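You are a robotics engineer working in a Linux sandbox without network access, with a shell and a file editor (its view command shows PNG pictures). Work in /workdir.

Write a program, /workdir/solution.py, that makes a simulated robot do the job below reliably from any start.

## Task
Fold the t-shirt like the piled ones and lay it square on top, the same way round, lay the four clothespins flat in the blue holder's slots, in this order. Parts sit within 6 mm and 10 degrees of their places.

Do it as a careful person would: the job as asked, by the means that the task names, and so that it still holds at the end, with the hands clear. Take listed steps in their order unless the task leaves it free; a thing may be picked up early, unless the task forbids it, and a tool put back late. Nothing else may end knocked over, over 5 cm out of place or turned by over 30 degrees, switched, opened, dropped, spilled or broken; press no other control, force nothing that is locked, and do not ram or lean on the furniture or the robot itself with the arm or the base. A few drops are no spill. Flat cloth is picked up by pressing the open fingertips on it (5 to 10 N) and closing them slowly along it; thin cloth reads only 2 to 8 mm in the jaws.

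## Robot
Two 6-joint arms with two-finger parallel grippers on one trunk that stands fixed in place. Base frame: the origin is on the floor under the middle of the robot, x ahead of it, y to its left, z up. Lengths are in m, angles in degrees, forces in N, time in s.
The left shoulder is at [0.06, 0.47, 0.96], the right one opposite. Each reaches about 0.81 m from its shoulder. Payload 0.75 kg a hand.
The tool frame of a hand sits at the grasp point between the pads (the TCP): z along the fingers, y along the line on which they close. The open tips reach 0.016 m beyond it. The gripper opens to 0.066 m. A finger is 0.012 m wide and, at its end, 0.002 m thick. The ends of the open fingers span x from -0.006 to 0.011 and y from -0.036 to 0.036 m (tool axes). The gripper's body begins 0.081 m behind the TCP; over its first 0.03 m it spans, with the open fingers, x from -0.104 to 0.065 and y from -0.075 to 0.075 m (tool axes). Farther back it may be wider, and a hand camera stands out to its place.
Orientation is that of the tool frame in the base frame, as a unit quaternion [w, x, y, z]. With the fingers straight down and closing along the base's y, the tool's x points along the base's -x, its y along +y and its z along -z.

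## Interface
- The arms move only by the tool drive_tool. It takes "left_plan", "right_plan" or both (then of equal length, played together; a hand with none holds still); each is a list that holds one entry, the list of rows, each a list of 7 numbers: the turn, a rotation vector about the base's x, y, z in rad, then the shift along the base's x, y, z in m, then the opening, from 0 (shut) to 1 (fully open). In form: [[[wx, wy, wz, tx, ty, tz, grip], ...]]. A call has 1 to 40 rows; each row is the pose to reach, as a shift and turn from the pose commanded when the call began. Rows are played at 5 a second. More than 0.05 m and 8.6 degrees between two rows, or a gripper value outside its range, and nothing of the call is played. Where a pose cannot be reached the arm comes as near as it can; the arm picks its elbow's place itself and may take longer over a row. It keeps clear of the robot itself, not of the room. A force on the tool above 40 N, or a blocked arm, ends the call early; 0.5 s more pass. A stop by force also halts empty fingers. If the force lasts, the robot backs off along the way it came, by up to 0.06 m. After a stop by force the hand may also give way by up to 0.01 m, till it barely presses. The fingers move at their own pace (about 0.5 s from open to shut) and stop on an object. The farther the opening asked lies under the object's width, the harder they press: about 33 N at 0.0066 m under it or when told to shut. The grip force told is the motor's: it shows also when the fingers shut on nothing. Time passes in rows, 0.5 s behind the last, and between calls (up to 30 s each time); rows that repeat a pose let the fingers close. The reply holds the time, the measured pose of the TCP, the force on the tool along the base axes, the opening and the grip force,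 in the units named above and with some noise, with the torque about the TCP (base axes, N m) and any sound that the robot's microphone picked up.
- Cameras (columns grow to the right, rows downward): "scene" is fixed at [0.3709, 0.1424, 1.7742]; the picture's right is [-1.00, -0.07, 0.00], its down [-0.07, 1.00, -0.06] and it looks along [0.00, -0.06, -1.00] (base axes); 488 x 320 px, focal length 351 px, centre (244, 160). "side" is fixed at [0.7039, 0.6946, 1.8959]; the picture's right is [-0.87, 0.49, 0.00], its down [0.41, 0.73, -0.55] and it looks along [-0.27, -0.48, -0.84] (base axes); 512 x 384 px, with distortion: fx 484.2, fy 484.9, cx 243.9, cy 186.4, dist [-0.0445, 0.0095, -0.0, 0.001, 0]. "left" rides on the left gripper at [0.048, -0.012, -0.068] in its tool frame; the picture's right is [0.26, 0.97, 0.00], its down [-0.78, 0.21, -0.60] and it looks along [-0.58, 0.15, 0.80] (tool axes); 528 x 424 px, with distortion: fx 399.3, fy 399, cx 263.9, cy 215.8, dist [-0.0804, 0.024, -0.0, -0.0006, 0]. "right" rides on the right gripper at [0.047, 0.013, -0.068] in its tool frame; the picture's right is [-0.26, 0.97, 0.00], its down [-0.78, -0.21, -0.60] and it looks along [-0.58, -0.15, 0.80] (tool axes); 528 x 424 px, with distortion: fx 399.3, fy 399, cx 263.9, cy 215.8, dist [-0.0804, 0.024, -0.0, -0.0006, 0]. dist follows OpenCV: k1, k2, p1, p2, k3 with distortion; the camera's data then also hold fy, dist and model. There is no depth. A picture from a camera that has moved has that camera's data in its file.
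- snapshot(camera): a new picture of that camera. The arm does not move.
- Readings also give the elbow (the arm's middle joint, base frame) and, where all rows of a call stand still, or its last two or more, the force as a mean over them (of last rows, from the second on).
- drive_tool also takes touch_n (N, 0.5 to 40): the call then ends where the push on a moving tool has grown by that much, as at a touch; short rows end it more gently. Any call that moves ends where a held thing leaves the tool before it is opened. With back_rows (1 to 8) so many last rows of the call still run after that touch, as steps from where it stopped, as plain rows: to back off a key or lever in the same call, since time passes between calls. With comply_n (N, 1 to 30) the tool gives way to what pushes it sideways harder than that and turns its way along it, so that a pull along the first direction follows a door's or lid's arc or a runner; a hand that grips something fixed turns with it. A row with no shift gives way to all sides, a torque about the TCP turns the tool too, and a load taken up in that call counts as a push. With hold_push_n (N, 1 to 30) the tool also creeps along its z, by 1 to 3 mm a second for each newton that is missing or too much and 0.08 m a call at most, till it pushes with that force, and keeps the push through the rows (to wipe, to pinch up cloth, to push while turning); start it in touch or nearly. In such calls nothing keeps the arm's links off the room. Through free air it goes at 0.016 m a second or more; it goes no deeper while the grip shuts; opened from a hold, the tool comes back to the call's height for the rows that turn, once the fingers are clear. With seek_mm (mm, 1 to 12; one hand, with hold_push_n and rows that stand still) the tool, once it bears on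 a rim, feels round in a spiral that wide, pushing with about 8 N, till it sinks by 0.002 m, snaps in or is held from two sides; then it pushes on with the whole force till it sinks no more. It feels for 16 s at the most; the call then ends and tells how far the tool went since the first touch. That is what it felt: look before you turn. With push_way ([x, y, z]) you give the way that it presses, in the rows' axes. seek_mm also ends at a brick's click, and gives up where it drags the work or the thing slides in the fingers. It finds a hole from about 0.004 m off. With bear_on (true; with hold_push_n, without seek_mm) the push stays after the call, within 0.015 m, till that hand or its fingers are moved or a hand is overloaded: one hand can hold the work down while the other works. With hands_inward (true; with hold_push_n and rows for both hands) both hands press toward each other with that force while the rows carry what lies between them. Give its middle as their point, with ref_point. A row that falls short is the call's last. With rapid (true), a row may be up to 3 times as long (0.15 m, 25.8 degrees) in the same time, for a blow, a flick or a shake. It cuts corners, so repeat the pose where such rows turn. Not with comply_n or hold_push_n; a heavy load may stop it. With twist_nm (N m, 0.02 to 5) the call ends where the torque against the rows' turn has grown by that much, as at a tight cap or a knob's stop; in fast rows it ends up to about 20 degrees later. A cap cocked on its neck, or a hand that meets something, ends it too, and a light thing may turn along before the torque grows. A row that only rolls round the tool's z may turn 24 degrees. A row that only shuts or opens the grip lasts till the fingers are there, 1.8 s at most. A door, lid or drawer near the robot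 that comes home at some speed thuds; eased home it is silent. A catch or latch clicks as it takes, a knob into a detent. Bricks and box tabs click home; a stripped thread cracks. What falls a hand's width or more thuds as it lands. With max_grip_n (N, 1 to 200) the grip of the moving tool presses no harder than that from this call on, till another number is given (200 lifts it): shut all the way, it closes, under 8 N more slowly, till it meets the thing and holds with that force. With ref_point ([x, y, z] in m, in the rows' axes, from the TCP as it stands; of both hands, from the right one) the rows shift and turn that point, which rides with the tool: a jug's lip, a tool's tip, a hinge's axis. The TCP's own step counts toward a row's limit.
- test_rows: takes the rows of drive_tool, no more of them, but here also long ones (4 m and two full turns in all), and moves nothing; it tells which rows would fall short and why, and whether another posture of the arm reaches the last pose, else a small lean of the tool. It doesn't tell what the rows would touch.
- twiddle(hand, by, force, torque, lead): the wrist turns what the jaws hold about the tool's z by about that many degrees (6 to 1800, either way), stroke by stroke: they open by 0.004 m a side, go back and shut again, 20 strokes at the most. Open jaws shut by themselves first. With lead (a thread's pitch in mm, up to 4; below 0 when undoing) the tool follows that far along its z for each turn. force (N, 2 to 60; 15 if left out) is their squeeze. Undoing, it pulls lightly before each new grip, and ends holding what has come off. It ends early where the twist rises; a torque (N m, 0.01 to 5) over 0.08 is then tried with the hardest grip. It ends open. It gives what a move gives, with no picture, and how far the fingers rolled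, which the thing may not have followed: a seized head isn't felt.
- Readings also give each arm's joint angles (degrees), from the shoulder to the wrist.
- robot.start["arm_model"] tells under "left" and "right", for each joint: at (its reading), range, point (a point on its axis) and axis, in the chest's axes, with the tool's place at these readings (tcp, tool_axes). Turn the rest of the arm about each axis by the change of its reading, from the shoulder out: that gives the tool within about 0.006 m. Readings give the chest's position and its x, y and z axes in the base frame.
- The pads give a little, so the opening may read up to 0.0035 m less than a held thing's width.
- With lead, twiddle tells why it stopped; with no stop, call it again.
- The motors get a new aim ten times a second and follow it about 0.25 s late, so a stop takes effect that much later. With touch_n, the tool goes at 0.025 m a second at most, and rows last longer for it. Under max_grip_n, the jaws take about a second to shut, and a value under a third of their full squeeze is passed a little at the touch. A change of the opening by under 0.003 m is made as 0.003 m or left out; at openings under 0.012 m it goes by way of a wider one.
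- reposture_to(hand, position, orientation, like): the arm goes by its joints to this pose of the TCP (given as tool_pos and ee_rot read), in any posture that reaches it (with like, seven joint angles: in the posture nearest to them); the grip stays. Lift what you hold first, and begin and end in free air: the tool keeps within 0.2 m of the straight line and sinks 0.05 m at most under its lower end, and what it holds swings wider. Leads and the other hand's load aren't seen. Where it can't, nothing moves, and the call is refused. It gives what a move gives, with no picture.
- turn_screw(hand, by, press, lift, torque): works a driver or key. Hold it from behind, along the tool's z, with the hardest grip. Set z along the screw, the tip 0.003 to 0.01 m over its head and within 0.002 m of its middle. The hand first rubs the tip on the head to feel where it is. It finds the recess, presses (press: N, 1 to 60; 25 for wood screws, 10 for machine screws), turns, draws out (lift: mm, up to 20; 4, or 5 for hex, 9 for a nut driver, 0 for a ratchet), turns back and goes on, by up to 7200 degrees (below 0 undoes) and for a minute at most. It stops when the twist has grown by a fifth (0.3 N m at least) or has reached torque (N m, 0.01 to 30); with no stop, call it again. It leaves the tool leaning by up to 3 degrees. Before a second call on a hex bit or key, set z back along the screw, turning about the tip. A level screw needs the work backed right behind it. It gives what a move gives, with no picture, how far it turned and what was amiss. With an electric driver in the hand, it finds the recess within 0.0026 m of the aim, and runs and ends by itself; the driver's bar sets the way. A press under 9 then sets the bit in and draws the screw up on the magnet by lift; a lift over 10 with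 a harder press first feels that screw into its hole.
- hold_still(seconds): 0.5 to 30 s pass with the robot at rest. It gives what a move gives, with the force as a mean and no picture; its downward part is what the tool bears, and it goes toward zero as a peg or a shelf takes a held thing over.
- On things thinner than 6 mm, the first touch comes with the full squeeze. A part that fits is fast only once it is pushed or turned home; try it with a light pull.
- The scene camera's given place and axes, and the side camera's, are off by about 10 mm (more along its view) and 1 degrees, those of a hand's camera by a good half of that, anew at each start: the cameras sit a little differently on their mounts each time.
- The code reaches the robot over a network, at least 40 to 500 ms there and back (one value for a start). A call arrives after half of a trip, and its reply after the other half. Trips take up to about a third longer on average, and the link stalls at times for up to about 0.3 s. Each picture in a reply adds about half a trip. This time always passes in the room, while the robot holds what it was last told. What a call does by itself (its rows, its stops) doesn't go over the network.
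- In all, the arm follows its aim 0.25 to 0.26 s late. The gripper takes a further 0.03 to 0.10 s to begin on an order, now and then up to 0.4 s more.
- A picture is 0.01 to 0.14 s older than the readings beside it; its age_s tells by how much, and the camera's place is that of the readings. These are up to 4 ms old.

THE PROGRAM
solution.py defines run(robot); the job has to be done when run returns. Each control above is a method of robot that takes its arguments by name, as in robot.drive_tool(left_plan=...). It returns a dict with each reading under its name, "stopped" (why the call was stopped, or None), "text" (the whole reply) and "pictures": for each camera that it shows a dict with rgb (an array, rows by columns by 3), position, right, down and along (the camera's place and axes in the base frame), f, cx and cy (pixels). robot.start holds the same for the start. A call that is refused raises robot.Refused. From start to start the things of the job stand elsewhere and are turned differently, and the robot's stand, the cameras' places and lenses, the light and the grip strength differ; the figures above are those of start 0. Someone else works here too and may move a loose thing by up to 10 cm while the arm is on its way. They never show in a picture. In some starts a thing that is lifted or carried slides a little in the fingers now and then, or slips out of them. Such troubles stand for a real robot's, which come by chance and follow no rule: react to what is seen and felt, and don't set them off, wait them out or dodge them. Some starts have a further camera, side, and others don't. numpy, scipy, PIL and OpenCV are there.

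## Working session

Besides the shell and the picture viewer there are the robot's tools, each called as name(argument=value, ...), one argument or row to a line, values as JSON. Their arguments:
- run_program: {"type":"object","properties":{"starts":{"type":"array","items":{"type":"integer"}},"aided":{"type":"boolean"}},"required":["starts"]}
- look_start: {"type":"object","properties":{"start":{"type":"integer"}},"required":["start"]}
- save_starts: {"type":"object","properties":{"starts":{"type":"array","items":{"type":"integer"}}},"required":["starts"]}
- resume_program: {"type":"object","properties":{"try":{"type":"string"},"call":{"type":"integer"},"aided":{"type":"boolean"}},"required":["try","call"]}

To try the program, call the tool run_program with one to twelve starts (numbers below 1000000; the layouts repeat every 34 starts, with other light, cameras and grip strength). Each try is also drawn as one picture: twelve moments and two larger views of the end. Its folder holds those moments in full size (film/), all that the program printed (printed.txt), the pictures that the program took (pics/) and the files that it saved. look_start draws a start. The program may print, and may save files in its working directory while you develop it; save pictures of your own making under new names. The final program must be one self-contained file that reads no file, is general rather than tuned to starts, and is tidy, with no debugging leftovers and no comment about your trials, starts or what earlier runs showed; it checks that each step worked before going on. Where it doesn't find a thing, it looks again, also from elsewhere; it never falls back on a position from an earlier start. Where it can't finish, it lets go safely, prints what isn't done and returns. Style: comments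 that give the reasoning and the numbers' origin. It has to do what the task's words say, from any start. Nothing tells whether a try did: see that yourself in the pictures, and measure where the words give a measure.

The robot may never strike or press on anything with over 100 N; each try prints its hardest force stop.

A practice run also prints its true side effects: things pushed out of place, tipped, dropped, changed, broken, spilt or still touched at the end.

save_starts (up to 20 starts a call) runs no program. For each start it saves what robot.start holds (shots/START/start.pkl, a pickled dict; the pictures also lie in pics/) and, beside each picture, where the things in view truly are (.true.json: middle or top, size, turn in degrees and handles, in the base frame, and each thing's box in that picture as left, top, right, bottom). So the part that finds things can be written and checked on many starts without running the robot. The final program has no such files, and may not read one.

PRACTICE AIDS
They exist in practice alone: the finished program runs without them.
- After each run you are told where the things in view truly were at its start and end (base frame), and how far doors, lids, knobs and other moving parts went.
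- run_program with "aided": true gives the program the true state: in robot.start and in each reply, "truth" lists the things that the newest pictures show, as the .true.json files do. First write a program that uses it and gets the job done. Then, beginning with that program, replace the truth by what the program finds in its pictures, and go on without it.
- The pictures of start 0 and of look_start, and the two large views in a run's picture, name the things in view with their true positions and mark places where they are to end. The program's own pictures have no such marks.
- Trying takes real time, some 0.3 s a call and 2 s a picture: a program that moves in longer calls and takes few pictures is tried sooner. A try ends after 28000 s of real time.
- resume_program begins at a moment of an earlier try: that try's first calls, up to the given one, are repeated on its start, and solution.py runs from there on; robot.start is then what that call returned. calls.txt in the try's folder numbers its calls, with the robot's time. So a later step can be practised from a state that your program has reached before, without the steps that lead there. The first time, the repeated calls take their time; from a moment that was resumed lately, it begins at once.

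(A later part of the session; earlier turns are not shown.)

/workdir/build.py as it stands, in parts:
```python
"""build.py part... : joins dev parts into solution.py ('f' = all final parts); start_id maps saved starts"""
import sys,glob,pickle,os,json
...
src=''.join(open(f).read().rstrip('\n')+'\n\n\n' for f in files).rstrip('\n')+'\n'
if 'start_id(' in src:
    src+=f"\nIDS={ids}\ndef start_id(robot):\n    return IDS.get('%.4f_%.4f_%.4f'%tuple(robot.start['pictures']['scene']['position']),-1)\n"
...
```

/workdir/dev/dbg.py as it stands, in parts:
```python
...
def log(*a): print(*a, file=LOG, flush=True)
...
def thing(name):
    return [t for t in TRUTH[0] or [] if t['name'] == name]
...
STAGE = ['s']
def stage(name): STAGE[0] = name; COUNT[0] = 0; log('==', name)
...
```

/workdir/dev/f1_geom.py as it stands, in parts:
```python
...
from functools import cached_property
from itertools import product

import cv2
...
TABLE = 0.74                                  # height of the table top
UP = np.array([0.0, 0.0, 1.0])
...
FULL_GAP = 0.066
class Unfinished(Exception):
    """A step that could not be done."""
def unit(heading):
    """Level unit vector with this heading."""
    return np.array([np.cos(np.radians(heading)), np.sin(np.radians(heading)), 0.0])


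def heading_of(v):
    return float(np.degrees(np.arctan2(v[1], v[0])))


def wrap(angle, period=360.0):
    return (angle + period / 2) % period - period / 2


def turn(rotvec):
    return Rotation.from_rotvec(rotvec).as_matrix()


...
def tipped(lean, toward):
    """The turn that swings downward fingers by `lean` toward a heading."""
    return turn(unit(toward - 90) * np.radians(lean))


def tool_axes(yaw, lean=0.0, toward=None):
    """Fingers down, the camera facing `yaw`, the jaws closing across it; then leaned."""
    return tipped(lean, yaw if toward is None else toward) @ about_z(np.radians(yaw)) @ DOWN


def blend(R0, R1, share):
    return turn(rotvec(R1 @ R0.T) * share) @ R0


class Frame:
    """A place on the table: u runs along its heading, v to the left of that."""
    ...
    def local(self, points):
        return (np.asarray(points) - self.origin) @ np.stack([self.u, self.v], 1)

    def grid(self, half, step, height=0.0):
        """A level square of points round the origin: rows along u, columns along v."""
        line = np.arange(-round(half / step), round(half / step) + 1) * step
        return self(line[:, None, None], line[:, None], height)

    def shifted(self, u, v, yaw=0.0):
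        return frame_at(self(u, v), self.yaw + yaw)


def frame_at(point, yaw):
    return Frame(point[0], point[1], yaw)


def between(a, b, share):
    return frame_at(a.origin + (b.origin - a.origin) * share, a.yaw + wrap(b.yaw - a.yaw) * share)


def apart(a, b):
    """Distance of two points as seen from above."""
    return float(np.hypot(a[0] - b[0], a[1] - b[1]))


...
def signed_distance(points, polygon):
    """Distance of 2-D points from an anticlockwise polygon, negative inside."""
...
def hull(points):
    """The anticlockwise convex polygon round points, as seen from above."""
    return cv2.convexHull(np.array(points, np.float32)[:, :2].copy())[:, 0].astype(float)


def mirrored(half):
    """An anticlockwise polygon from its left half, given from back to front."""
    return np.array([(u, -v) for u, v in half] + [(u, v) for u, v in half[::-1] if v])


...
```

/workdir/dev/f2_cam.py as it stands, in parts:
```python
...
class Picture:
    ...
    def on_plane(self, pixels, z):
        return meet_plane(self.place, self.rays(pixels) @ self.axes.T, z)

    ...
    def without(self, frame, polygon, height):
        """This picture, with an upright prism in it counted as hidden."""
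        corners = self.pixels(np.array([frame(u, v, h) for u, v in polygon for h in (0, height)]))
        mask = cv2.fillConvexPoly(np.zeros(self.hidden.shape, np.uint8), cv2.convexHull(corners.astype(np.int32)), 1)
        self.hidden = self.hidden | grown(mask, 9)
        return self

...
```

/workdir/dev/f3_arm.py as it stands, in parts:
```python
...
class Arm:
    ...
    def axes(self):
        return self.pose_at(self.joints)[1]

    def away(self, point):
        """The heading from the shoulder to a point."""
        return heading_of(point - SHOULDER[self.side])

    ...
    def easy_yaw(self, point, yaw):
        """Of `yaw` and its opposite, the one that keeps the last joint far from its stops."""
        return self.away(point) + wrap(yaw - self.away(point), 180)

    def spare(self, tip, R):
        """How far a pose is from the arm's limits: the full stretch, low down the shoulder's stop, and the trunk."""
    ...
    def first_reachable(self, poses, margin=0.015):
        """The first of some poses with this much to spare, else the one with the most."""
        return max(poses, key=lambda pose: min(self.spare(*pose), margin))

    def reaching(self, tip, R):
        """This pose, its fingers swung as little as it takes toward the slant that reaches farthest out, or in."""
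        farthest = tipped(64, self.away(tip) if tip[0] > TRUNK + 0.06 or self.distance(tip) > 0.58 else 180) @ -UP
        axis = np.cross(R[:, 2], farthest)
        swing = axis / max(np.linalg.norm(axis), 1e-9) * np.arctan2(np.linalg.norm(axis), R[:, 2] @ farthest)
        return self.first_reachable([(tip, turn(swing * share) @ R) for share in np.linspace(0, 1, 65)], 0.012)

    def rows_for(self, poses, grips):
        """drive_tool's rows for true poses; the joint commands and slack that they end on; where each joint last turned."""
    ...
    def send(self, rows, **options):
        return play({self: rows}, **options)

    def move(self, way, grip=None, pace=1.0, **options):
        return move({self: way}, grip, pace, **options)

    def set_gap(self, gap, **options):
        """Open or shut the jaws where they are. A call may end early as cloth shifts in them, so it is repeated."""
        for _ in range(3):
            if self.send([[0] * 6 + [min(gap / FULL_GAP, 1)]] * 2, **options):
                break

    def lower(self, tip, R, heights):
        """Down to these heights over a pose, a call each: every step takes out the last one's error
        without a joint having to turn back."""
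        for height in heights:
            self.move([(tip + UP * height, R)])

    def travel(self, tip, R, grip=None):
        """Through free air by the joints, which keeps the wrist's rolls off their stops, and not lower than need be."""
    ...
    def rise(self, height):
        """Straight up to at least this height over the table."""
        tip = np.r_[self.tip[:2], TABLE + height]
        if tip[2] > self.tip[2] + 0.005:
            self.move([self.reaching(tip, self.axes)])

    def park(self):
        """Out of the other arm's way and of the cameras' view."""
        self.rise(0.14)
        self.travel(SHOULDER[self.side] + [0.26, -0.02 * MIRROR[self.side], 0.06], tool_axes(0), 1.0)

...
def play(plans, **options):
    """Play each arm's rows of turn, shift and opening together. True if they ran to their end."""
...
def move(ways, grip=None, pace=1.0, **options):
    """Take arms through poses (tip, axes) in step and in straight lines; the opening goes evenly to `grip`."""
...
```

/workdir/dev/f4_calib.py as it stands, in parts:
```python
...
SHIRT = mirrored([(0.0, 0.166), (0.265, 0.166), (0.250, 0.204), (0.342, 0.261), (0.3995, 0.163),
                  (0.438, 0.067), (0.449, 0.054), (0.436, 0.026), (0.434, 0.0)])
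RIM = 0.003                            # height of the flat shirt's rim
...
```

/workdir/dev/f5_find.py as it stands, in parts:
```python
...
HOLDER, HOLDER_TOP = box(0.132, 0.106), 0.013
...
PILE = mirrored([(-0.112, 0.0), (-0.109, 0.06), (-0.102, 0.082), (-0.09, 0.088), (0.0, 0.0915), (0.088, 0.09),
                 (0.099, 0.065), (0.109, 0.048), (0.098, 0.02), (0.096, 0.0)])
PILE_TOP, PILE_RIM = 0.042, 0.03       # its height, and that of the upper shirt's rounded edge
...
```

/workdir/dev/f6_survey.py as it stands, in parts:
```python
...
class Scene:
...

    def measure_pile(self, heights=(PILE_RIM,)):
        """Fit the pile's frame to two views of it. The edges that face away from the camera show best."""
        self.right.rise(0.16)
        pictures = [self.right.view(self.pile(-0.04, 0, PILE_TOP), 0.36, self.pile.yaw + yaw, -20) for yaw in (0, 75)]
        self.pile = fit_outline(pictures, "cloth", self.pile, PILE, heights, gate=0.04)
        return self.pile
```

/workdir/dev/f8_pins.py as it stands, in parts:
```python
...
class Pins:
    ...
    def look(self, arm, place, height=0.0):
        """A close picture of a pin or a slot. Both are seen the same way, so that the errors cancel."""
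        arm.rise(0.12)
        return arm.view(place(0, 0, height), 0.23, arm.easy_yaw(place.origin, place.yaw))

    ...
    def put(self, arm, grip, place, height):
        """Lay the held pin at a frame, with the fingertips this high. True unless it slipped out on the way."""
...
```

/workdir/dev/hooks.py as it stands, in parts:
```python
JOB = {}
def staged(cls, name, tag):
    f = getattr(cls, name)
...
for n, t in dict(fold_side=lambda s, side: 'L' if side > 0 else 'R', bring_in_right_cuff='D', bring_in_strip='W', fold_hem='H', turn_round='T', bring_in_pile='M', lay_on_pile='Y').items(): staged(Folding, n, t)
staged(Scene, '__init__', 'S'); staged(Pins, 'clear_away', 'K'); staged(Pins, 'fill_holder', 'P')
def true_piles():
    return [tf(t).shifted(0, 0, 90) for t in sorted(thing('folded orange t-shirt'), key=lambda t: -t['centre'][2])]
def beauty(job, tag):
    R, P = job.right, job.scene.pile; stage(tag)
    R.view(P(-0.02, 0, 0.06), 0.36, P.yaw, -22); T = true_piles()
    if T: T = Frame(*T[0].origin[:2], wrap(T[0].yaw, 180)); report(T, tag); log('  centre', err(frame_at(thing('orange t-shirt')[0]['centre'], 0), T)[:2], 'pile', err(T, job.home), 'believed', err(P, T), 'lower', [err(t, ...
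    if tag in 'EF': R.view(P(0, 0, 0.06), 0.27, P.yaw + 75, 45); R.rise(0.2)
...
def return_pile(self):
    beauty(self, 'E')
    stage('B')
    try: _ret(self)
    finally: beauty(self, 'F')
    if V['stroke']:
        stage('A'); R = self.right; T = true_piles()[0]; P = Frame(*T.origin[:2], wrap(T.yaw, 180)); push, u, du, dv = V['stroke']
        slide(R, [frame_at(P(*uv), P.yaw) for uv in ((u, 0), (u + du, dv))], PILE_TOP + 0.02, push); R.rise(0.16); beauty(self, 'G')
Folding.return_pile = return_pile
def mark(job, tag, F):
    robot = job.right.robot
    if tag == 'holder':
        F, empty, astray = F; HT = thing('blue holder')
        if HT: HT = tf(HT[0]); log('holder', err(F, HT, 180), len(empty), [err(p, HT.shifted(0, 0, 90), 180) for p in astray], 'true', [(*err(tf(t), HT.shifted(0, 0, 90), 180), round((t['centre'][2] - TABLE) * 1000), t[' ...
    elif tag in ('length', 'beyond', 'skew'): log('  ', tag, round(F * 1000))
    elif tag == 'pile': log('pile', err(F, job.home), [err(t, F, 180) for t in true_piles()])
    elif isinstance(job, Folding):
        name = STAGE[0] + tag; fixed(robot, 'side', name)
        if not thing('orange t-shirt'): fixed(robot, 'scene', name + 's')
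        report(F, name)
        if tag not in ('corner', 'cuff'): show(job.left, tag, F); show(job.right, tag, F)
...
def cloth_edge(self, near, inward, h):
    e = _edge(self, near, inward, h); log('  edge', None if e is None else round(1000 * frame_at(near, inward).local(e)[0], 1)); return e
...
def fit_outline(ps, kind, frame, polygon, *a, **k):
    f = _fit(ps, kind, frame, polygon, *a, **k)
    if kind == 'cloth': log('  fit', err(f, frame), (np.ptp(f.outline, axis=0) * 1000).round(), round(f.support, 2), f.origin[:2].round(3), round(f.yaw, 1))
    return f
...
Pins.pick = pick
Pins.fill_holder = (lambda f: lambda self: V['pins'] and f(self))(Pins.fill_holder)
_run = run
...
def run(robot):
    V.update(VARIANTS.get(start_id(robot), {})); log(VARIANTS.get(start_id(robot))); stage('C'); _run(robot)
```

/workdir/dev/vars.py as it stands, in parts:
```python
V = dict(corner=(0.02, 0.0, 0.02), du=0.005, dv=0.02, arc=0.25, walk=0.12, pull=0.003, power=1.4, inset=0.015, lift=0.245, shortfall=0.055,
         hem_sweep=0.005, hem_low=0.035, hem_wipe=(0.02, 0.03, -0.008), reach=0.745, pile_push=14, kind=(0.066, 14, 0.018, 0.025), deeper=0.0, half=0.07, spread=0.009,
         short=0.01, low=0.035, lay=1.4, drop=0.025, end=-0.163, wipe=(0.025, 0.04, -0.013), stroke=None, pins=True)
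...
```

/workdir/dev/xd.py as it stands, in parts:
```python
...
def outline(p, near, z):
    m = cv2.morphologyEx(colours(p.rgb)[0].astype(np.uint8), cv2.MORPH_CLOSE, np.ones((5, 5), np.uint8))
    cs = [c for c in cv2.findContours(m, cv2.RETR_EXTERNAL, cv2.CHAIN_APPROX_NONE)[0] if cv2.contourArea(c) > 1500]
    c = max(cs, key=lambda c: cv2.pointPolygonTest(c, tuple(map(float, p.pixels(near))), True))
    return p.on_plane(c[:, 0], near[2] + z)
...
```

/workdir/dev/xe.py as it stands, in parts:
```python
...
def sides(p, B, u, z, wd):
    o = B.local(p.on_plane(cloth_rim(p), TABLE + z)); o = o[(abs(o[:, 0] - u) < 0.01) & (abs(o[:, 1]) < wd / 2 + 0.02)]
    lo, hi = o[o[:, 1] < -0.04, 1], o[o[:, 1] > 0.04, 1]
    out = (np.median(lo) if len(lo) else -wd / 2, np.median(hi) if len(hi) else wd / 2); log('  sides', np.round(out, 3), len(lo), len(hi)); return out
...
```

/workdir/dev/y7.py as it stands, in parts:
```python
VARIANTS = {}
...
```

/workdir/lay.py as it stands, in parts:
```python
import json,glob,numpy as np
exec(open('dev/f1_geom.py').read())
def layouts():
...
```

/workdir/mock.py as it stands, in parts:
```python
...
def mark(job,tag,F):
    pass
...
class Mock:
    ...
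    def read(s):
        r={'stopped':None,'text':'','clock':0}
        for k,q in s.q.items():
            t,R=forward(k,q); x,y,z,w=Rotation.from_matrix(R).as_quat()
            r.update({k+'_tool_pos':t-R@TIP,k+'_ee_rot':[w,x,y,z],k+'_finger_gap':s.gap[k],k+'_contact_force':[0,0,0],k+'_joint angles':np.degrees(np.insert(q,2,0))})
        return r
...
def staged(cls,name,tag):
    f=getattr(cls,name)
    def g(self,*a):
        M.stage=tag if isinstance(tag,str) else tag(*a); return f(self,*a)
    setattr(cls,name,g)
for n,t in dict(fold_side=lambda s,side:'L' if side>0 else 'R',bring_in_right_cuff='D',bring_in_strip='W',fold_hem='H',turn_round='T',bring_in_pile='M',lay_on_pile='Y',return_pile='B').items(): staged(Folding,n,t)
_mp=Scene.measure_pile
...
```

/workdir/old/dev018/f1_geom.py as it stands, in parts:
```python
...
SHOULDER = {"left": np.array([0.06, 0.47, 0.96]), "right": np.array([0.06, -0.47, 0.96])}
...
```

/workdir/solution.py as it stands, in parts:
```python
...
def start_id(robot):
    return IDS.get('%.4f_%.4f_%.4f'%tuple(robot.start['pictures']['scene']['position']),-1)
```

```bash
cd /workdir && cat > dev/f7_cloth.py <<'EOF'
# ---------------------------------------------------------------- handling cloth

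# A kind of pinch: how wide the jaws come down, how far they tilt so that the outer finger is on the
# table when the inner one is on the cloth, how thick the cloth is, and how far the hand moves in as they
# shut, so that the inner finger does not drag the top layer out.
Pinch = namedtuple("Pinch", "gap tilt thickness sweep")
EDGE_PINCH = Pinch(0.028, 6, 0.003, 0.001)         # the flat shirt's two layers
HEM_PINCH = Pinch(0.032, 8, 0.008, 0.005)          # the hem with a side folded onto it
BUNDLE_PINCH = Pinch(FULL_GAP, 14, 0.018, 0.04)    # the shoulders with sleeves and hem folded onto them
OUTSIDE = 0.008                        # the outer finger comes down this far off the cloth
TRIES = 4

# Where to pinch: a point on an edge, the heading into the cloth, the hand's yaw, the kind of pinch,
# and the hand's lean along the edge.
Grip = namedtuple("Grip", "edge inward yaw kind lean", defaults=[0])


def pressing(force):
    return {"hold_push_n": force, "push_way": [0, 0, -1]}


def holds_cloth(arm):
    """Empty jaws read under 1 mm, two layers 2 mm and the whole bundle about 8 mm."""
    return 0.001 < arm.gap < 0.016


def pinch_pose(arm, grip):
    """The jaws across an edge. For reach they lean along it, which keeps both fingertips down."""
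    spot = grip.edge + unit(grip.inward) * (grip.kind.gap / 2 - OUTSIDE)
    along, R = arm.easy_yaw(spot, grip.yaw), tool_axes(grip.yaw, grip.kind.tilt, grip.inward)
    leans = sorted(range(-40, 41), key=lambda lean: abs(lean - grip.lean))
    return arm.first_reachable([(spot, tipped(lean, along) @ R) for lean in leans])


def hover(arm, grip):
    """Come to a place from which the camera sees the edge just ahead of the fingertips."""
    spot, R = pinch_pose(arm, grip)
    arm.rise(0.07)
    arm.travel(spot - R[:, 2] * 0.1 + UP * 0.02, R, grip.kind.gap / FULL_GAP)
    arm.move([(spot - R[:, 2] * 0.07, R)])


def aimed(arm, grip):
    """A grip moved to where the hovering hand sees the edge. The bundle's edge has no one height to go by."""
    if grip.kind is BUNDLE_PINCH:
        return grip
    seen = arm.look().cloth_edge(grip.edge, grip.inward, max(grip.kind.thickness / 2, RIM))
    return grip if seen is None else grip._replace(edge=seen)


def pinch(grips):
    """From the hover, pinch up the cloth's edge. True if every hand holds it.

    The hands shut together: one alone would drag the cloth from under the other.
    """
    kind = next(iter(grips.values())).kind
    poses = {arm: pinch_pose(arm, aimed(arm, grip)) for arm, grip in grips.items()}
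    for height in (kind.thickness + 0.03, kind.thickness + 0.012, kind.thickness / 3 + 0.006):
        move({arm: [(spot + UP * height, R)] for arm, (spot, R) in poses.items()})
    shares, plans = np.array([0, 0, 0, 0.2, 0.4, 0.6, 0.8, 1, 1]), {}     # three rows to find the table, then shut
    for arm, grip in grips.items():
        way = [(arm.tip + unit(grip.inward) * kind.sweep * share, arm.axes) for share in shares]
        plans[arm] = arm.rows_for(way, arm.grip * (1 - shares))[0]
    shut = play(plans, max_grip_n=200, **pressing(6))
    for arm in grips:
        if not shut or arm.gap > 0.01:
            arm.set_gap(0)
    return all(map(holds_cloth, grips))


def take_hold(grips):
    """Pinch with each arm at its grip. True if all of them hold."""
    for _ in range(TRIES):
        for arm, grip in grips.items():
            hover(arm, grip)
        if pinch(grips):
            return True
        for arm, grip in grips.items():
            arm.set_gap(grip.kind.gap)
    return False


def carry(arms, stations, pace=0.7):
    """Take held cloth through stations, each a list of the arms' poses. False if it slipped out."""
    for _ in range(TRIES):
        move(dict(zip(arms, zip(*stations))), pace=pace)
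        if not all(map(holds_cloth, arms)):
            return False
        if all(np.linalg.norm(arm.tip - tip) < 0.006 for arm, (tip, _) in zip(arms, stations[-1])):
            break
        # The call ended early, or the arms sag: go on from the nearest station.
        at = np.argmin([np.linalg.norm(poses[0][0] - arms[0].tip) for poses in stations])
        stations = stations[min(at + 1, len(stations) - 1):]
    return True


def let_go(arms, gap, opening, leaving):
    """Open the jaws to `gap` while the hands shift by half of that along `opening`, so that one finger stays
    put. Then take the hands through the shifts in `leaving`."""
    move({arm: [arm.reaching(arm.tip + opening * (gap - arm.gap) / 2, arm.axes)] for arm in arms}, gap / FULL_GAP)
    for arm in arms:
        if arm.gap < gap - 0.005:
            arm.set_gap(gap)
    move({arm: [arm.reaching(arm.tip + shift, arm.axes) for shift in leaving] for arm in arms}, pace=0.5)


def slide(arm, stations, thickness, push=4, step=0.024):
    """Press the open fingertips on the cloth at the first frame and take it through the others.

    The fingers grip the cloth better than the table does, so a light push is enough.
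    """
    lean = next((lean for lean in range(41)
                 if all(arm.spare(at.origin, tool_axes(at.yaw, lean)) > 0.02 for at in stations)), 40)
    first, R = stations[0], tool_axes(stations[0].yaw, lean)
    arm.rise(0.1)
    arm.travel(first(0, 0, 0.1), R, 1.0)
    arm.lower(first.origin, R, [thickness + 0.03, thickness])
    arm.send([[0] * 6 + [1]] * 6, **pressing(push))
    offset, way = arm.tip - first.origin, []
    for a, b in zip(stations, stations[1:]):
        steps = int(max(apart(a.origin, b.origin) / step, abs(b.yaw - a.yaw) / 6)) + 1
        way += [(a.origin + (b.origin - a.origin) * share + offset, tool_axes(a.yaw + (b.yaw - a.yaw) * share, lean))
                for share in np.linspace(0, 1, steps + 1)[1:]]
    arm.move(way, **pressing(push))
    arm.rise(0.1)


# ---------------------------------------------------------------- folding the shirt

CREASE = 0.093                         # the side creases lie half the pile's width from the middle line
HALF_WIDTH, NAPE = 0.166, np.array([0.434, 0.0])
CUFF, CUFF_YAW = np.array([0.296, 0.2325]), 32     # the middle of the left cuff's edge, and that edge's heading
HALF_FOLDED = np.array([*SHIRT[SHIRT[:, 1] < CREASE], (0.424, CREASE), (0.0, CREASE)])
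STRIP = mirrored([(0.0, 0.092), (0.424, 0.096), (0.438, 0.067), (0.449, 0.054), (0.436, 0.026), (0.434, 0.0)])
APART_LEAN = 35                        # two hands that work side by side lean apart by this much
SHARES = np.linspace(0, 1, 13)[1:]

# The fold across. The hem hangs in a curve, so with the fingertips this high the nape lies this far ahead
# of them. They end short of the nape by what hangs beyond them and a finger's width.
HEM_LIFT, NAPE_AHEAD, HEM_SHORT = 0.245, 0.262, 0.055

# The flip. The fingers hold the bundle this far from its end and to either side of its middle line. The
# layers shift as it bends; with the fingers ending LAY_BACK short of its hanging length, it lies centred.
BITE, GRIP_V, LAY_BACK = 0.04, 0.07, 0.15
LAY_REACH = 0.745                      # from a shoulder to the pile's far corners, with the fingers leaning out
WIPE = (0.025, 0.04, -0.013)
LAY_LOW, LAY_POWER, SPREAD, DEEPER = 0.035, 1.4, 0.009, 0.0


class Folding:
    """The work on the shirt. It lies face down with its collar far; the piled ones lie face up, collars far.

    So its sides and then its hem are folded onto its back, the bundle is turned round on the table, and
    two hands flip it end over end onto the pile. Only the left arm reaches the flat shirt and only the
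    right one the pile's far end, so both are slid to where the next step can reach them, and the pile
    is slid back in the end.
    """

    def __init__(self, left, right, scene):
        self.left, self.right, self.scene = left, right, scene
        self.hands, self.sides = [left, right], {left: 1, right: -1}
        self.home, self.pile_top = scene.pile, PILE_TOP
        # The strip's hem stays about where the shirt's is, on the table, but far enough from the trunk for two hands.
        self.near = max(0.335, min(scene.shirt(0, v)[0] for v in (-HALF_WIDTH, HALF_WIDTH)) - 0.01)
        self.strip_place = Frame(self.near, max(0.155, max(self.home(u, v)[1] for u, v in PILE) + CREASE + 0.02), 0)
        # Turned 13 degrees short of a half turn, the bundle leaves the left wrist room to roll through the flip.
        self.flip_place = self.strip_place.shifted(0.12, 0, 167)

    def fold_and_lay(self):
        self.fold_side(self.scene.shirt, 1)
        shirt = self.bring_in_right_cuff(self.scene.shirt)
        self.fold_side(shirt, -1)
        bundle = self.turn_round(self.fold_hem(*self.bring_in_strip(shirt)))
        self.slide_pile(self.laying_place(), 0.02)
        self.lay_on_pile(bundle)
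        self.check_pile()

    def view(self, spot, distance, yaw, lean=-15):
        self.left.rise(0.1)
        return self.left.view(spot, distance, yaw, lean).without(self.scene.pile, PILE, PILE_TOP)

    def measure(self, what, frame, polygon, height, spots, **how):
        """Fit an outline near a frame to views of some spots in it; if that fails, to views from farther off.

        A fifth of the outline has to fit: a sound fit has twice that even where the pile hides a part.
        """
        middle = (polygon.min(0) + polygon.max(0)) / 2
        for distance, turned, gate in ((0.38, -10, 0.08), (0.46, -40, 0.14)):
            pictures = [self.view(frame(*spot), distance, wrap(frame.yaw, 180) + turned) for spot in spots]
            fitted = fit_outline(pictures, "cloth", frame.shifted(*middle), polygon - middle, [height], gate=gate, **how)
            if fitted.support > 0.4 * np.ptp(polygon, axis=0).sum():
                return fitted, pictures
        raise Unfinished(f"{what} does not have the outline it should have")

    def fold_side(self, shirt, side):
        """Fold a side of the shirt (1: the left one, -1: the right) onto its back: the hem's corner, then the sleeve."""
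        left, cuff = self.left, CUFF * [1, side]
        if not self.fold_corner(shirt, side, 0.02, HALF_WIDTH):
            raise Unfinished("a corner of the hem could not be pinched")
        mark(self, "corner", shirt)
        guess = shirt.shifted(-0.02, -side * 0.005)            # the corner draws the sleeve after it
        picture = self.view(guess(*cuff), 0.22, shirt.yaw + side * CUFF_YAW, 0)
        seen = fit_outline([picture], "cloth", guess.shifted(*cuff), SHIRT - cuff, [RIM], gate=0.045, reach=0.085)
        if not take_hold({left: Grip(seen.origin, seen.yaw + side * (CUFF_YAW - 90), seen.yaw + side * CUFF_YAW, EDGE_PINCH)}):
            raise Unfinished("a cuff could not be pinched")
        # To its mirror image in the crease, less the 0.02 m that are in the jaws; the second sleeve lies on the first.
        end = shirt(cuff[0] + 0.005, side * (2 * CREASE - CUFF[1] + 0.02), 0.022 - 0.004 * side)
        self.lay_over(end, shirt.yaw + side * (90 - CUFF_YAW), side)
        mark(self, "cuff", shirt)
        self.tuck_side(shirt, side)

    def fold_corner(self, shirt, side, u, v):
        """Take the hem's corner from (u, v) to its mirror image in the crease. False if it could not be pinched."""
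        if not take_hold({self.left: Grip(shirt(u, side * v), shirt.yaw - side * 90, shirt.yaw, EDGE_PINCH)}):
            return False
        self.lay_over(shirt(0.02, side * (2 * CREASE - HALF_WIDTH + 0.02), 0.02), shirt.yaw + side * 90, side)
        return True

    def lay_over(self, end, pointing, side):
        """Take the held edge over in an arc and let it go, the fingers pointing along the cloth that trails
        from them. The arc is a quarter as high as it is long: a higher one would drag the lower layer."""
        left = self.left
        start, R, R_end = left.tip, left.axes, tool_axes(pointing - side * 90, 45, pointing)
        way = [(start + (end - start) * (1 - np.cos(a)) / 2 + UP * apart(start, end) / 4 * np.sin(a),
                blend(R, R_end, a / np.pi)) for a in SHARES * np.pi]
        carry([left], [[left.reaching(*pose)] for pose in way], 1.0)       # what slips out, tuck_side finds
        out = unit(pointing) * -0.025
        let_go([left], 0.015, UP * abs(left.axes[2, 1]), [out + UP * 0.009, out * 1.5 + UP * 0.07])

    def tuck_side(self, shirt, side):
        """Look at a folded side, and fold in the hem's corner or the sleeve again if it lies outside the crease."""
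        for _ in range(TRIES):
            pictures = [self.view(shirt(u, side * 0.09), 0.36, shirt.yaw) for u in (0.07, 0.3)]
            corner, sleeve = (shirt.local(p.on_plane(p.rim("cloth"), TABLE + 0.006)) * [1, side] for p in pictures)
            corner = corner[(abs(corner[:, 0] - 0.05) < 0.1) & (abs(corner[:, 1] - CREASE - 0.075) < 0.053)]
            sleeve = sleeve[(abs(sleeve[:, 0] - 0.3) < 0.12) & (abs(sleeve[:, 1] - CREASE - 0.115) < 0.07)]
            mark(self, "tuck", (len(corner), len(sleeve)))
            if len(sleeve) > 40:
                u, v = sleeve[sleeve[:, 1].argmax()]
                if take_hold({self.left: Grip(shirt(u, side * (v - 0.004)), shirt.yaw - side * 90, shirt.yaw, EDGE_PINCH)}):
                    self.lay_over(shirt(u, side * (2 * CREASE - v + 0.02), 0.026), shirt.yaw + side * 90, side)
            elif len(corner) > 20:
                u, v = corner[corner[:, 1].argmax()]
                self.fold_corner(shirt, side, u + 0.008, v - 0.004)
            else:
                return

    def bring_in_right_cuff(self, shirt):
        """Slide the half-folded shirt left till its right cuff is in reach and clear of the pile."""
        def awkward(frame):
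            cuff = frame(CUFF[0], -CUFF[1])
            return self.left.distance(cuff) > 0.665 or signed_distance(self.home.local([cuff]), PILE)[0] < 0.07

        shift = next((shift for shift in np.arange(0, 0.16, 0.01) if not awkward(shirt.shifted(0, shift))), 0.16)
        if shift > 0.015:
            slide(self.left, [shirt.shifted(0.22, 0.06 + v, -90) for v in (0, shift)], 0.012)
            shirt = shirt.shifted(0, shift)
        fitted, _ = self.measure("the half-folded shirt", shirt, HALF_FOLDED, RIM, [(0.07, -0.07), (0.28, -0.1)])
        return fitted.shifted(*-(HALF_FOLDED.min(0) + HALF_FOLDED.max(0)) / 2)

    def strip_ends(self, strip):
        """Frames at the hem and at the nape of the folded strip, which may be bent."""
        whole, pictures = self.measure("the shirt with its sides folded in", strip, STRIP, 0.007, [(0.05, 0), (0.3, 0)])
        strip = whole.shifted(-STRIP[:, 0].max() / 2, 0)
        return [fit_outline(pictures, "cloth", strip.shifted(*end), STRIP - end, [0.007], gate=0.04, reach=0.17,
                            stretch=(0, stretch)) for end, stretch in ((np.zeros(2), 0.15), (NAPE, 0.05))]

    def bring_in_strip(self, strip):
        """Walk the strip to where both hands reach its hem. Returns the frames of its ends.

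        Pressed at its middle it would kink. Pressed 0.12 m from an end, it swings about a point
        0.07 m from the other end, with a third of the bending. So its ends are swung in turn.
        """
        place = self.strip_place
        for _ in range(2 * TRIES):
            steps = np.ceil(abs(place.local(strip(0.22, 0))[1]) / 0.12)
            goal = between(strip, place, 1 / max(steps, 1))
            pivot = strip(0.37, 0)
            swung = frame_at(pivot, strip.yaw + wrap(heading_of(pivot - goal(0.1, 0)) - strip.yaw)).shifted(-0.37, 0)
            slide(self.left, [at.shifted(0.12, 0, -90) for at in (strip, swung)], 0.012, 6)
            slide(self.left, [at.shifted(0.31, 0, -45) for at in (swung, goal)], 0.014, 6)
            hem, nape = self.strip_ends(goal)
            strip = frame_at(hem.origin, heading_of(nape.origin - hem.origin))
            if abs(place.local(strip(0.22, 0))[1]) < 0.025 and apart(hem.origin, place.origin) < 0.03:
                break
        return hem, nape

    def grip_end(self, end, half, kind, spread):
        """Pinch an end of the cloth, `half` to either side of its middle.

        Returns where across it each hand is to carry it: `spread` farther out, which keeps the end taut.
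        """
        if not take_hold({arm: Grip(end(0, side * half), end.yaw, end.yaw - side * 90, kind, APART_LEAN)
                          for arm, side in self.sides.items()}):
            raise Unfinished("it could not be pinched with both hands")
        return {arm: end.local(arm.tip)[1] + side * spread for arm, side in self.sides.items()}

    def carry_end(self, held, stations):
        """Take a held end through stations of a frame, a distance along it and a height."""
        poses = [[arm.reaching(frame(u, held[arm], height), tool_axes(frame.yaw - side * 90, APART_LEAN))
                  for arm, side in self.sides.items()] for frame, u, height in stations]
        if not carry(self.hands, poses):
            raise Unfinished("it slipped out of the fingers")

    def wipe_off(self, frame, gap, length, rise):
        """Let a held end go by stroking on along a frame, which lays the cloth beyond the fingers flat."""
        let_go(self.hands, gap, frame.u, [frame.u * length + UP * rise, frame.u * (length + 0.005) + UP * 0.07])

    def fold_hem(self, hem, nape):
        """Fold the hem up to the collar. Returns about where the bundle then lies."""
        half = -hem.outline[0, 1] - 0.015                      # a finger's width in from the corners
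        held = self.grip_end(hem, half, HEM_PINCH, 0.003)
        strip = top = frame_at(hem.origin, heading_of(nape.origin - hem.origin))
        # Lifting the hem draws the collar in, which brings it within the right arm's reach.
        while top.origin[0] > max(0.29, self.near - 0.06) and self.right.distance(top(0.22, -half)) > 0.72:
            top = top.shifted(-0.005, 0)
        self.carry_end(held, [(between(strip, top, share), 0, 0.012 + (HEM_LIFT - 0.012) * share) for share in SHARES])
        mark(self, "top", top)
        # Between a straight line and a circle's arc, the cloth neither buckles nor drags its lower half.
        ramp = [((NAPE_AHEAD - HEM_SHORT) * share, 0.035 + (HEM_LIFT - 0.035) * (1 - share ** 1.4)) for share in SHARES]
        self.carry_end(held, [(top, *at) for at in ramp[:6]])
        # The collar end swings as it is drawn in. Half way over, each hand sees the opposite shoulder.
        nape = fit_outline([arm.look() for arm in self.hands], "cloth", top.shifted(NAPE_AHEAD, 0), STRIP - NAPE,
                           [0.007], gate=0.05, reach=0.14)
        goal = nape.shifted(-NAPE_AHEAD, 0) if nape.support > 0.12 else top
        self.carry_end(held, [(between(top, goal, min(k / 4, 1)), *at) for k, at in enumerate(ramp[6:], 1)])
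        mark(self, "down", goal)
        self.wipe_off(goal, 0.02, 0.03, -0.008)
        self.right.park()
        return goal.shifted(0.16, 0)

    def measure_bundle(self, bundle):
        spots = [(-0.04 * np.sign(np.cos(np.radians(bundle.yaw))), 0)]
        return self.measure("the folded shirt", bundle, PILE, 0.012, spots, stretch=(0.1, 0.1))[0]

    def turn_round(self, bundle):
        """Turn the bundle on the table till its open end faces the robot. Returns its frame."""
        goal, bundle = self.flip_place, self.measure_bundle(bundle)
        for _ in range(TRIES):
            swing = wrap(goal.yaw - bundle.yaw - 90) + 90
            if abs(swing) < 12 and apart(bundle.origin, goal.origin) < 0.025:
                break
            start = frame_at(bundle.origin, -45 - swing / 2)
            swing *= 1.05                                      # the cloth slips by about this much under the fingers
            way = [start, frame_at(goal.origin, start.yaw + swing)]
            if abs(swing) > 45:        # its corners swing wide: keep them from the table's edge and from the pins
                way[1:1] = [frame_at(goal.origin + [0.02, 0.06, 0], start.yaw + swing * share) for share in (0.05, 0.95)]
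            slide(self.left, way, 0.02, 8)
            bundle = self.measure_bundle(goal)
        self.left.park()
        return bundle

    def laying_place(self):
        """The place nearest the pile's own where both hands reach its far end, clear of the holder and the bundle."""
        home = self.home
        places = home.grid(0.26, 0.01).reshape(-1, 3)
        cost = np.linalg.norm(places - home.origin, axis=1)
        for arm, side in self.sides.items():
            grips = places + home(PILE[:, 0].max() - BITE, side * 0.07) - home.origin
            cost += 10 * np.maximum(np.linalg.norm((grips - SHOULDER[arm.side])[:, :2], axis=1) - LAY_REACH, 0)
        for frame, polygon in ((self.scene.holder, HOLDER), (self.flip_place, PILE)):
            cost += 10 * np.maximum(0.02 - signed_distance(places[:, :2], touching(home, frame, polygon)), 0)
        return frame_at(places[cost.argmin()], home.yaw)

    def measure_pile(self):
        return self.scene.measure_pile(self.pile_top - PILE_TOP + PILE_RIM)

    def slide_pile(self, goal, within):
        """Slide the pile to a place by a press on its top, as near its middle as the arm reaches. True if it is there.

        Pressed hard and drawn slowly, its shirts stay together. It trails the fingers by about 0.01 m.
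        """
        right, pile = self.right, self.measure_pile()
        for _ in range(TRIES):
            if apart(goal.origin, pile.origin) < within:
                break
            ends = pile.origin, goal.origin + unit(heading_of(goal.origin - pile.origin)) * 0.01
            yaw, beyond = right.away(np.mean(ends, 0)), max(*map(right.distance, ends), 0.72) - 0.72
            slide(right, [frame_at(end, yaw).shifted(-beyond, 0) for end in ends], self.pile_top, 20, 0.01)
            self.scene.pile = frame_at(goal.origin, pile.yaw)
            pile = self.measure_pile()
        return apart(goal.origin, pile.origin) < within

    def lay_on_pile(self, bundle):
        """Take the bundle by its shoulders, hang it, and lay it face up on the pile."""
        self.right.park()
        picture = self.view(bundle(0.075, 0), 0.34, wrap(bundle.yaw, 180) - 10)
        nape = fit_outline([picture], "cloth", bundle.shifted(0.1, 0), STRIP - NAPE, [0.007], gate=0.04, reach=0.13,
                           stretch=(0, 0.05))
        shoulders, pile = nape.shifted(0, 0, 180), self.scene.pile
        drop = shoulders.local(bundle(bundle.outline[:, 0].min(), 0))[0] - BITE - DEEPER        # what hangs below the fingers
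        mark(self, "length", drop + BITE)
        held = self.grip_end(shoulders.shifted(DEEPER, 0), GRIP_V, BUNDLE_PINCH, SPREAD)
        skew = wrap(shoulders.yaw + 90 - heading_of(self.left.tip - self.right.tip))   # of the cloth against the hands
        run, low = drop + 0.01, PILE_TOP + LAY_LOW
        hung, touch = shoulders.shifted(0.09, 0), pile.shifted(drop - LAY_BACK, 0, skew).shifted(-run, 0)
        # Up over the fold till it hangs clear of the pile, and across to the pile's near edge.
        self.carry_end(held, [(shoulders, 0.05 + 0.04 * share, 0.025 + 0.235 * share) for share in SHARES]
                       + [(between(hung, touch, share), 0, 0.26) for share in SHARES[2::3]])
        mark(self, "hung", pile)
        ramp = [(touch, run * share, low + (PILE_TOP + drop - low) * (1 - share ** LAY_POWER)) for share in [0, *SHARES]]
        for part in (ramp[:1], ramp[1:7], ramp[7:]):
            self.carry_end(held, part)
        mark(self, "laid", pile)
        self.wipe_off(pile, *WIPE)
        self.pile_top = PILE_TOP + 0.018
        for arm in self.hands:
            arm.rise(0.16)

    def check_pile(self):
        """Nothing of the laid shirt may show more than 0.025 m outside the pile's outline, at whatever height it lies."""
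        pile = self.scene.pile
        self.left.park()
        picture = self.right.view(pile(-0.02, 0, self.pile_top), 0.36, pile.yaw, -22)
        rim = picture.rim("cloth")
        outside = np.min([signed_distance(pile.local(picture.on_plane(rim, TABLE + height)), PILE)
                          for height in (0.01, PILE_TOP, self.pile_top + 0.01)], 0)
        mark(self, "out", np.sort(np.r_[np.zeros(40), outside])[-40])
        if (outside > 0.025).sum() > 40:
            raise Unfinished("a part of it lies beside the pile")

    def return_pile(self):
        """A thing is in its place within 0.05 m; the rest of that is for the measurement."""
        if apart(self.scene.pile.origin, self.home.origin) > 0.03 and not self.slide_pile(self.home, 0.03):
            raise Unfinished("it did not follow the fingers")

    def work_areas(self):
        """Convex polygons that the cloth and the pile will sweep."""
        strip = [self.strip_place(u, v) for u in (-0.06, 0.46) for v in (-0.125, 0.2)]
        bundle = [self.flip_place(u, v) for u in (-0.12, 0.12) for v in (-0.11, 0.11)]
        way = [frame(u, v) for frame in (self.laying_place(), self.home) for u in (-0.135, 0.11) for v in (-0.1, 0.1)]
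        return [hull(strip), hull(bundle), hull(way)]


def touching(pile, frame, polygon):
    """The polygon of places for the pile's middle at which it would touch another thing."""
    return hull([frame(*a) - pile(*b) + pile.origin for a in polygon for b in PILE])
EOF
python3 - <<'EOF'
import re
p='dev/f6_survey.py'; s=open(p).read()
s=s.replace('def measure_pile(self, heights=(PILE_RIM,)):','def measure_pile(self, rim=PILE_RIM):').replace('self.pile, PILE, heights, gate=0.04)','self.pile, PILE, [rim], gate=0.04)')
open(p,'w').write(s)
p='dev/f1_geom.py'; s=open(p).read()
s=s.replace('from itertools import product\n','')
open(p,'w').write(s)
p='dev/hooks.py'; s=open(p).read()
s=s.replace("bring_in_pile='M', ","")
s=s.replace("""    if V['stroke']:
        stage('A'); R = self.right; T = true_piles()[0]; P = Frame(*T.origin[:2], wrap(T.yaw, 180)); push, u, du, dv = V['stroke']
        slide(R, [frame_at(P(*uv), P.yaw) for uv in ((u, 0), (u + du, dv))], PILE_TOP + 0.02, push); R.rise(0.16); beauty(self, 'G')
""","")
s=s.replace("elif tag in ('length', 'beyond', 'skew'): log","elif tag == 'tuck': log('  tuck', F)\n    elif tag in ('length', 'beyond', 'skew', 'out'): log")
s=s.replace("lambda self: V['pins'] and f(self)","lambda self: PINS and f(self)")
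s=s.replace("V.update(VARIANTS.get(start_id(robot), {}))","globals().update(VARIANTS.get(start_id(robot), {}))")
s=s.replace("JOB = {}\n","JOB = {}; PINS = True\n")
s=s.replace("staged(Scene,","_sp = Folding.slide_pile\ndef slide_pile(self, *a):\n    if STAGE[0] == 'T': stage('M')\n    return _sp(self, *a)\nFolding.slide_pile = slide_pile\nstaged(Scene,")
open(p,'w').write(s)
p='build.py'; s=open(p).read()
s=s.replace("if 'start_id(' in src:","if 'hooks' not in sys.argv and 'keepmarks' not in sys.argv: src=''.join(l for l in src.splitlines(True) if not l.lstrip().startswith('mark(self'))\nif 'start_id(' in src:")
open(p,'w').write(s)
EOF
grep -n "product" dev/f*.py; cat mock.py; cat off.py; cat mockall.sh
```

```text
"""mock.py layouts.. : runs the final parts on an ideal robot with flat drawn things; reports joint limits and clearances"""
import sys,glob,pickle,traceback,os
for f in sorted(glob.glob('dev/f[1-9]*.py')): exec(open(f).read())
import lay
np.set_printoptions(suppress=True,linewidth=170,precision=3,legacy='1.25')
exec(open('dev/vars.py').read())
def mark(job,tag,F):
    pass
ST=pickle.load(open('shots/0/start.pkl','rb'))
BODY=np.array([[x,y,z] for x in np.linspace(-.104,.065,9) for y in np.linspace(-.075,.075,7) for z in(-.081,-.111) if abs(x)<.035 or abs(y)<.035])-TIP
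class Mock:
    def __init__(s,l):
        s.start=ST; s.q={k:np.radians(ST[k+'_joint angles'])[[0,1,3,4,5,6]] for k in SHOULDER}; s.cmd={k:forward(k,s.q[k]) for k in SHOULDER}
        s.gap={k:.066 for k in SHOULDER}; s.cloth=(l['S'],SHIRT); s.pile=l['P']; s.holder=frame_at(l['holder'][0]['centre'],l['holder'][0]['yaw'])
        s.pins=[frame_at(t['centre'],t['yaw']) for t in l['pins']]; s.held=None; s.stage='C'; s.worst={}; s.calls=s.pics=s.rows=0
        s.mount={}
        for k in SHOULDER:
            p=Picture(ST['pictures'][k]); w,x,y,z=ST[k+'_ee_rot']; R=Rotation.from_quat([x,y,z,w]).as_matrix(); s.mount[k]=R.T@(p.place-ST[k+'_tool_pos']),R.T@p.axes
    def note(s,key,v):
        k=(s.stage,key); s.worst[k]=max(s.worst.get(k,-9e9),v)
    def read(s):
        r={'stopped':None,'text':'','clock':0}
        for k,q in s.q.items():
            t,R=forward(k,q); x,y,z,w=Rotation.from_matrix(R).as_quat()
            r.update({k+'_tool_pos':t-R@TIP,k+'_ee_rot':[w,x,y,z],k+'_finger_gap':s.gap[k],k+'_contact_force':[0,0,0],k+'_joint angles':np.degrees(np.insert(q,2,0))})
        return r
    def drive_tool(s,left_plan=None,right_plan=None,**o):
        s.calls+=1; plans={k:np.array(p[0]) for k,p in(('left',left_plan),('right',right_plan)) if p}; n=len(next(iter(plans.values()))); assert n<=40; s.rows+=n; c0=dict(s.cmd)
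        for i in range(n):
            for k,rows in plans.items():
                row=rows[i]; prev=rows[i-1] if i else np.zeros(7); assert 0<=row[6]<=1,row
                assert np.linalg.norm(row[3:6]-prev[3:6])<=.05 and np.degrees(np.linalg.norm(rotvec(turn(row[:3])@turn(prev[:3]).T)))<=8.6
                t0,R0=c0[k]; R=turn(row[:3])@R0; t=t0-R0@TIP+row[3:6]+R@TIP; s.cmd[k]=t,R
                g=inverse(k,t,R,s.q[k]); q=np.clip(s.q[k],g-DEAD_BAND,g+DEAD_BAND); step=np.degrees(abs(q-s.q[k]).max()); s.q[k]=q; d=np.degrees(q); t,R=forward(k,q); K=k[0]
                if os.environ.get('QQ')==s.stage and k=='left' and len(plans)==2: print('   ',d.round(),t.round(2),R[:,2].round(2))
                if abs(d[5])>165: s.note(K+'J7',abs(d[5]))
                if d[1]>70: s.note(K+'J2',d[1])
                if abs(d[3])>150: s.note(K+'J5',abs(d[3]))
                if abs(d[4])>110: s.note(K+'J6',abs(d[4]))
                if step>22: s.note(K+'step',step)
                if np.linalg.norm(t-s.cmd[k][0])>.02: s.note(K+'short',np.linalg.norm(t-s.cmd[k][0])*1000)
                B=t+BODY@R.T; low=B[:,2].min()-TABLE
                if low<.015: s.note(K+'low',-low*1000)
                if t[0]<.255 and t[2]<.9: s.note(K+'near',-t[0]*1000)
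                if row[6]<.02 and s.gap[k]>.02 or (row[6]<.02 and s.gap[k]>0.0136):
                    p=nearest(s.pins,t,.012) if s.stage in 'KP' and t[2]<.76 else None
                    if p: s.held=p; s.by=k; s.trace.append(k[0]); s.pins.remove(p); s.rel=(R.T@(p.origin-t),R.T@p.u); s.gap[k]=.0135
                    else: s.gap[k]=.004
                elif row[6]>=.02:
                    s.gap[k]=row[6]*.066
                    if s.held and k==s.by: s.pins.append(frame_at(t+R@s.rel[0],heading_of(R@s.rel[1]))); s.held=None
            (tl,Rl),(tr,Rr)=(forward(k,s.q[k]) for k in('left','right'))
            if np.linalg.norm(tl-tr)<.35:
                G=BODY
                dd=np.linalg.norm((tl+G@Rl.T)[:,None]-(tr+G@Rr.T),axis=-1).min()
                if dd<.03: s.note('hands',-dd*1000)
        if os.environ.get('Q')==s.stage: print(n,*[np.degrees(s.q[k]).round().astype(int) for k in plans],*[forward(k,s.q[k])[0].round(2) for k in plans])
        return s.read()
    def snapshot(s,camera):
        s.pics+=1; d=dict(ST['pictures'][camera])
        if camera!='scene':
            t,R=forward(camera,s.q[camera]); A=R@s.mount[camera][1]; d.update(position=t+R@(s.mount[camera][0]-TIP),right=A[:,0],down=A[:,1],along=A[:,2])
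        p=Picture(d); im=np.zeros_like(p.rgb)+np.uint8([190,190,140])
        def draw(F,P,h,c):
            pts=np.concatenate([np.linspace(a,b,12) for a,b in zip(P,np.roll(P,-1,0))]); W=F(pts[:,:1],pts[:,1:],h)
            if ((W-p.place)@p.axes[:,2]).min()>.02: cv2.fillPoly(im,[(p.pixels(W)*16).astype(np.int32)],c,cv2.LINE_AA,4)
        draw(*s.cloth,.003,(200,110,40)); draw(s.pile,PILE,.03,(200,110,40))
        for h in(.001,.013): draw(s.holder,HOLDER,h,(40,70,140))
        for q in s.pins: draw(q,PIN,.008 if apart(q.origin,s.holder.origin)>.07 else .014,(190,155,90))
        if camera!='scene':
            m=cv2.erode(finger_mask(p,s.mount[camera],s.gap[camera]).astype(np.uint8),np.ones((9,9),np.uint8)); im[m>0]=20
        d['rgb']=im; s.last=im; return {**s.read(),'pictures':{camera:d}}
def after(cls,name,fn):
    f=getattr(cls,name)
    def g(self,*a):
        r=f(self,*a); fn(self,*a); return r
    setattr(cls,name,g)
after(Folding,'tuck_side',lambda self,sh,side: setattr(M,'cloth',(M.cloth[0],HALF_FOLDED if side>0 else STRIP)))
_slide=slide
def slide(arm,st,*a):
    _slide(arm,st,*a)
    if arm.side=='right': M.pile=frame_at(M.pile.origin+st[-1].origin-st[0].origin,M.pile.yaw); return
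    F,P=M.cloth; F=st[-1].shifted(*st[0].local(F.origin),F.yaw-st[0].yaw)
    if os.environ.get('NOISE'): F=F.shifted(*RNG.normal(0,.006,2),RNG.normal(0,5 if P is PILE else 1))
    M.cloth=F,P
_ce=Folding.carry_end
def ce(self,held,st):
    _ce(self,held,st)
    if M.stage=="H" and len(st)==12: M.cloth=(st[-1][0].shifted(0.262-0.434,0),(STRIP).clip([0.25,-1],1))
Folding.carry_end=ce
_fh=Folding.fold_hem
def fh(self,*a):
    b=_fh(self,*a); M.cloth=(b,PILE); return b
Folding.fold_hem=fh
after(Folding,'lay_on_pile',lambda self,*a: setattr(M,'cloth',(Frame(2,2,0),PILE)))
def staged(cls,name,tag):
    f=getattr(cls,name)
    def g(self,*a):
        M.stage=tag if isinstance(tag,str) else tag(*a); return f(self,*a)
    setattr(cls,name,g)
for n,t in dict(fold_side=lambda s,side:'L' if side>0 else 'R',bring_in_right_cuff='D',bring_in_strip='W',fold_hem='H',turn_round='T',bring_in_pile='M',lay_on_pile='Y',return_pile='B').items(): staged(Folding,n,t)
_mp=Scene.measure_pile
def mp(self,*a):
    if M.stage=='B': M.pile=self.pile; M.trace.append(round(apart(self.pile.origin,M.home.origin)*1000))
    return _mp(self,*a)
Scene.measure_pile=mp
LL=lay.layouts(); RNG=np.random.default_rng(int(os.environ.get('NOISE',0)))
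for k in map(int,sys.argv[1:]) if sys.argv[1:] else range(34):
    l=LL[k]
    if l['P'] is None or len(l['pins'])<4 or not l['holder']: print(k,'incomplete'); continue
    M=Mock(l); rd=M.read(); L,R=Arm(M,'left',rd),Arm(M,'right',rd); info=[]
    M.trace=[]; M.home=l['P']
    try:
        if os.environ.get('FULL'):
            S=survey_shirt(M,L,R); M.stage='S'; sc=Scene(R,S)
        else:
            L.mount,R.mount=M.mount['left'],M.mount['right']; sc=Scene.__new__(Scene); vars(sc).update(right=R,shirt=l['S'],pile=l['P'],holder=M.holder,loose=list(M.pins)); R.park(); L.park()
        F,K=Folding(L,R,sc),Pins(L,R,sc); before=list(M.pins); P=sc.pile
        M.stage='K'; K.clear_away(F.work_areas()); R.park(); info+=['parked',sum(p not in before for p in M.pins),'in',[round(c*1000) for p in M.pins if (c:=min(signed_distance(np.array([p(u,0)[:2] for u in(-.045,0,.045)]),a).min() for a in F.work_areas()))<0],'y',round(F.strip_place.origin[1],2)]
        if os.environ.get('KONLY'): raise Unfinished
        if os.environ.get('BONLY'): sc.pile=F.laying_place(); M.cloth=(Frame(2,2,0),PILE)
        else: F.fold_and_lay(); stand_clear([L,R])
        if not os.environ.get('NOB'): F.return_pile()
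        if os.environ.get('FULL'): M.stage='P'; K.fill_holder(); R.park()
    except Unfinished as e: info.append(str(e))
    except Exception as e: info.append(traceback.format_exc()[-500:]); cv2.imwrite('pics/a.png',M.last[...,::-1])
    print(k,*info,M.trace,M.calls,M.pics,M.rows,{a+':'+b:round(v) for (a,b),v in M.worst.items()},flush=True)
"""offline helpers: load saved hand pictures, recalibrate"""
import pickle,sys,glob,os,time
for f in sorted(glob.glob('dev/f[1-8]*.py')): exec(open(f).read())
np.set_printoptions(suppress=True,linewidth=170,precision=1,legacy='1.25')
from mont import mont
def load(run,s,pat):
    ps=[]
    for f in sorted(glob.glob(f'runs/{run}_start{s}/{pat}.pkl')):
        D=pickle.load(open(f,'rb')); p=Picture(D['pic']); vars(p).update({k:v for k,v in D['extra'].items() if k in('side','joints','gap','given_mount')}); p.tag=os.path.basename(f)[:-4]; p.truth=D['truth'] or []; ps.append(p)
    return ps
def tf(t): return Frame(*t['centre'][:2],t['yaw'])
def err(a,b,per=360): return None if a is None or b is None else (*(b.local(a.origin)*1000).round().astype(int).tolist(),round(float(wrap(a.yaw-b.yaw,per)),1))
def true_frame(truth):
    sh=[t for t in truth if t['name']=='orange t-shirt'][0]; oc=np.array(sh['own_corners']); o=(oc[0]+oc[1])/2
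    return Frame(o[0],o[1],heading_of(np.array(sh['neck'])-o))
def things(p,name): return sorted([t for t in p.truth if t['name']==name],key=lambda t:-t['centre'][2])
def recal(run,s):
    ps=load(run,s,'C*'); rd={'left_finger_gap':.06,'right_finger_gap':.06}; L,R=Arm(None,'left',rd),Arm(None,'right',rd); T=true_frame(ps[0].truth)
    S,m=calibrate([L,R],ps,T.shifted(0.02,0.05,1)); return L,R,S,T,m

def placed(arms,ps):
    for p in ps:
        a=[x for x in arms if x.side==p.side][0]; p.place,p.axes=a.camera_at(p.joints); p.hidden=finger_mask(p,a.mount,p.gap)
    return ps
def masks(p):
    k=p.kinds; m=np.stack([k['wood']*255,k['table']*120+k['cloth']*135,k['holder']*255],-1).astype(np.uint8); m[p.hidden]=p.rgb[p.hidden]//2+70; return m
(python3 mock.py $(seq 0 16) & python3 mock.py $(seq 17 33); wait) | sort -n | cut -c1-200
```

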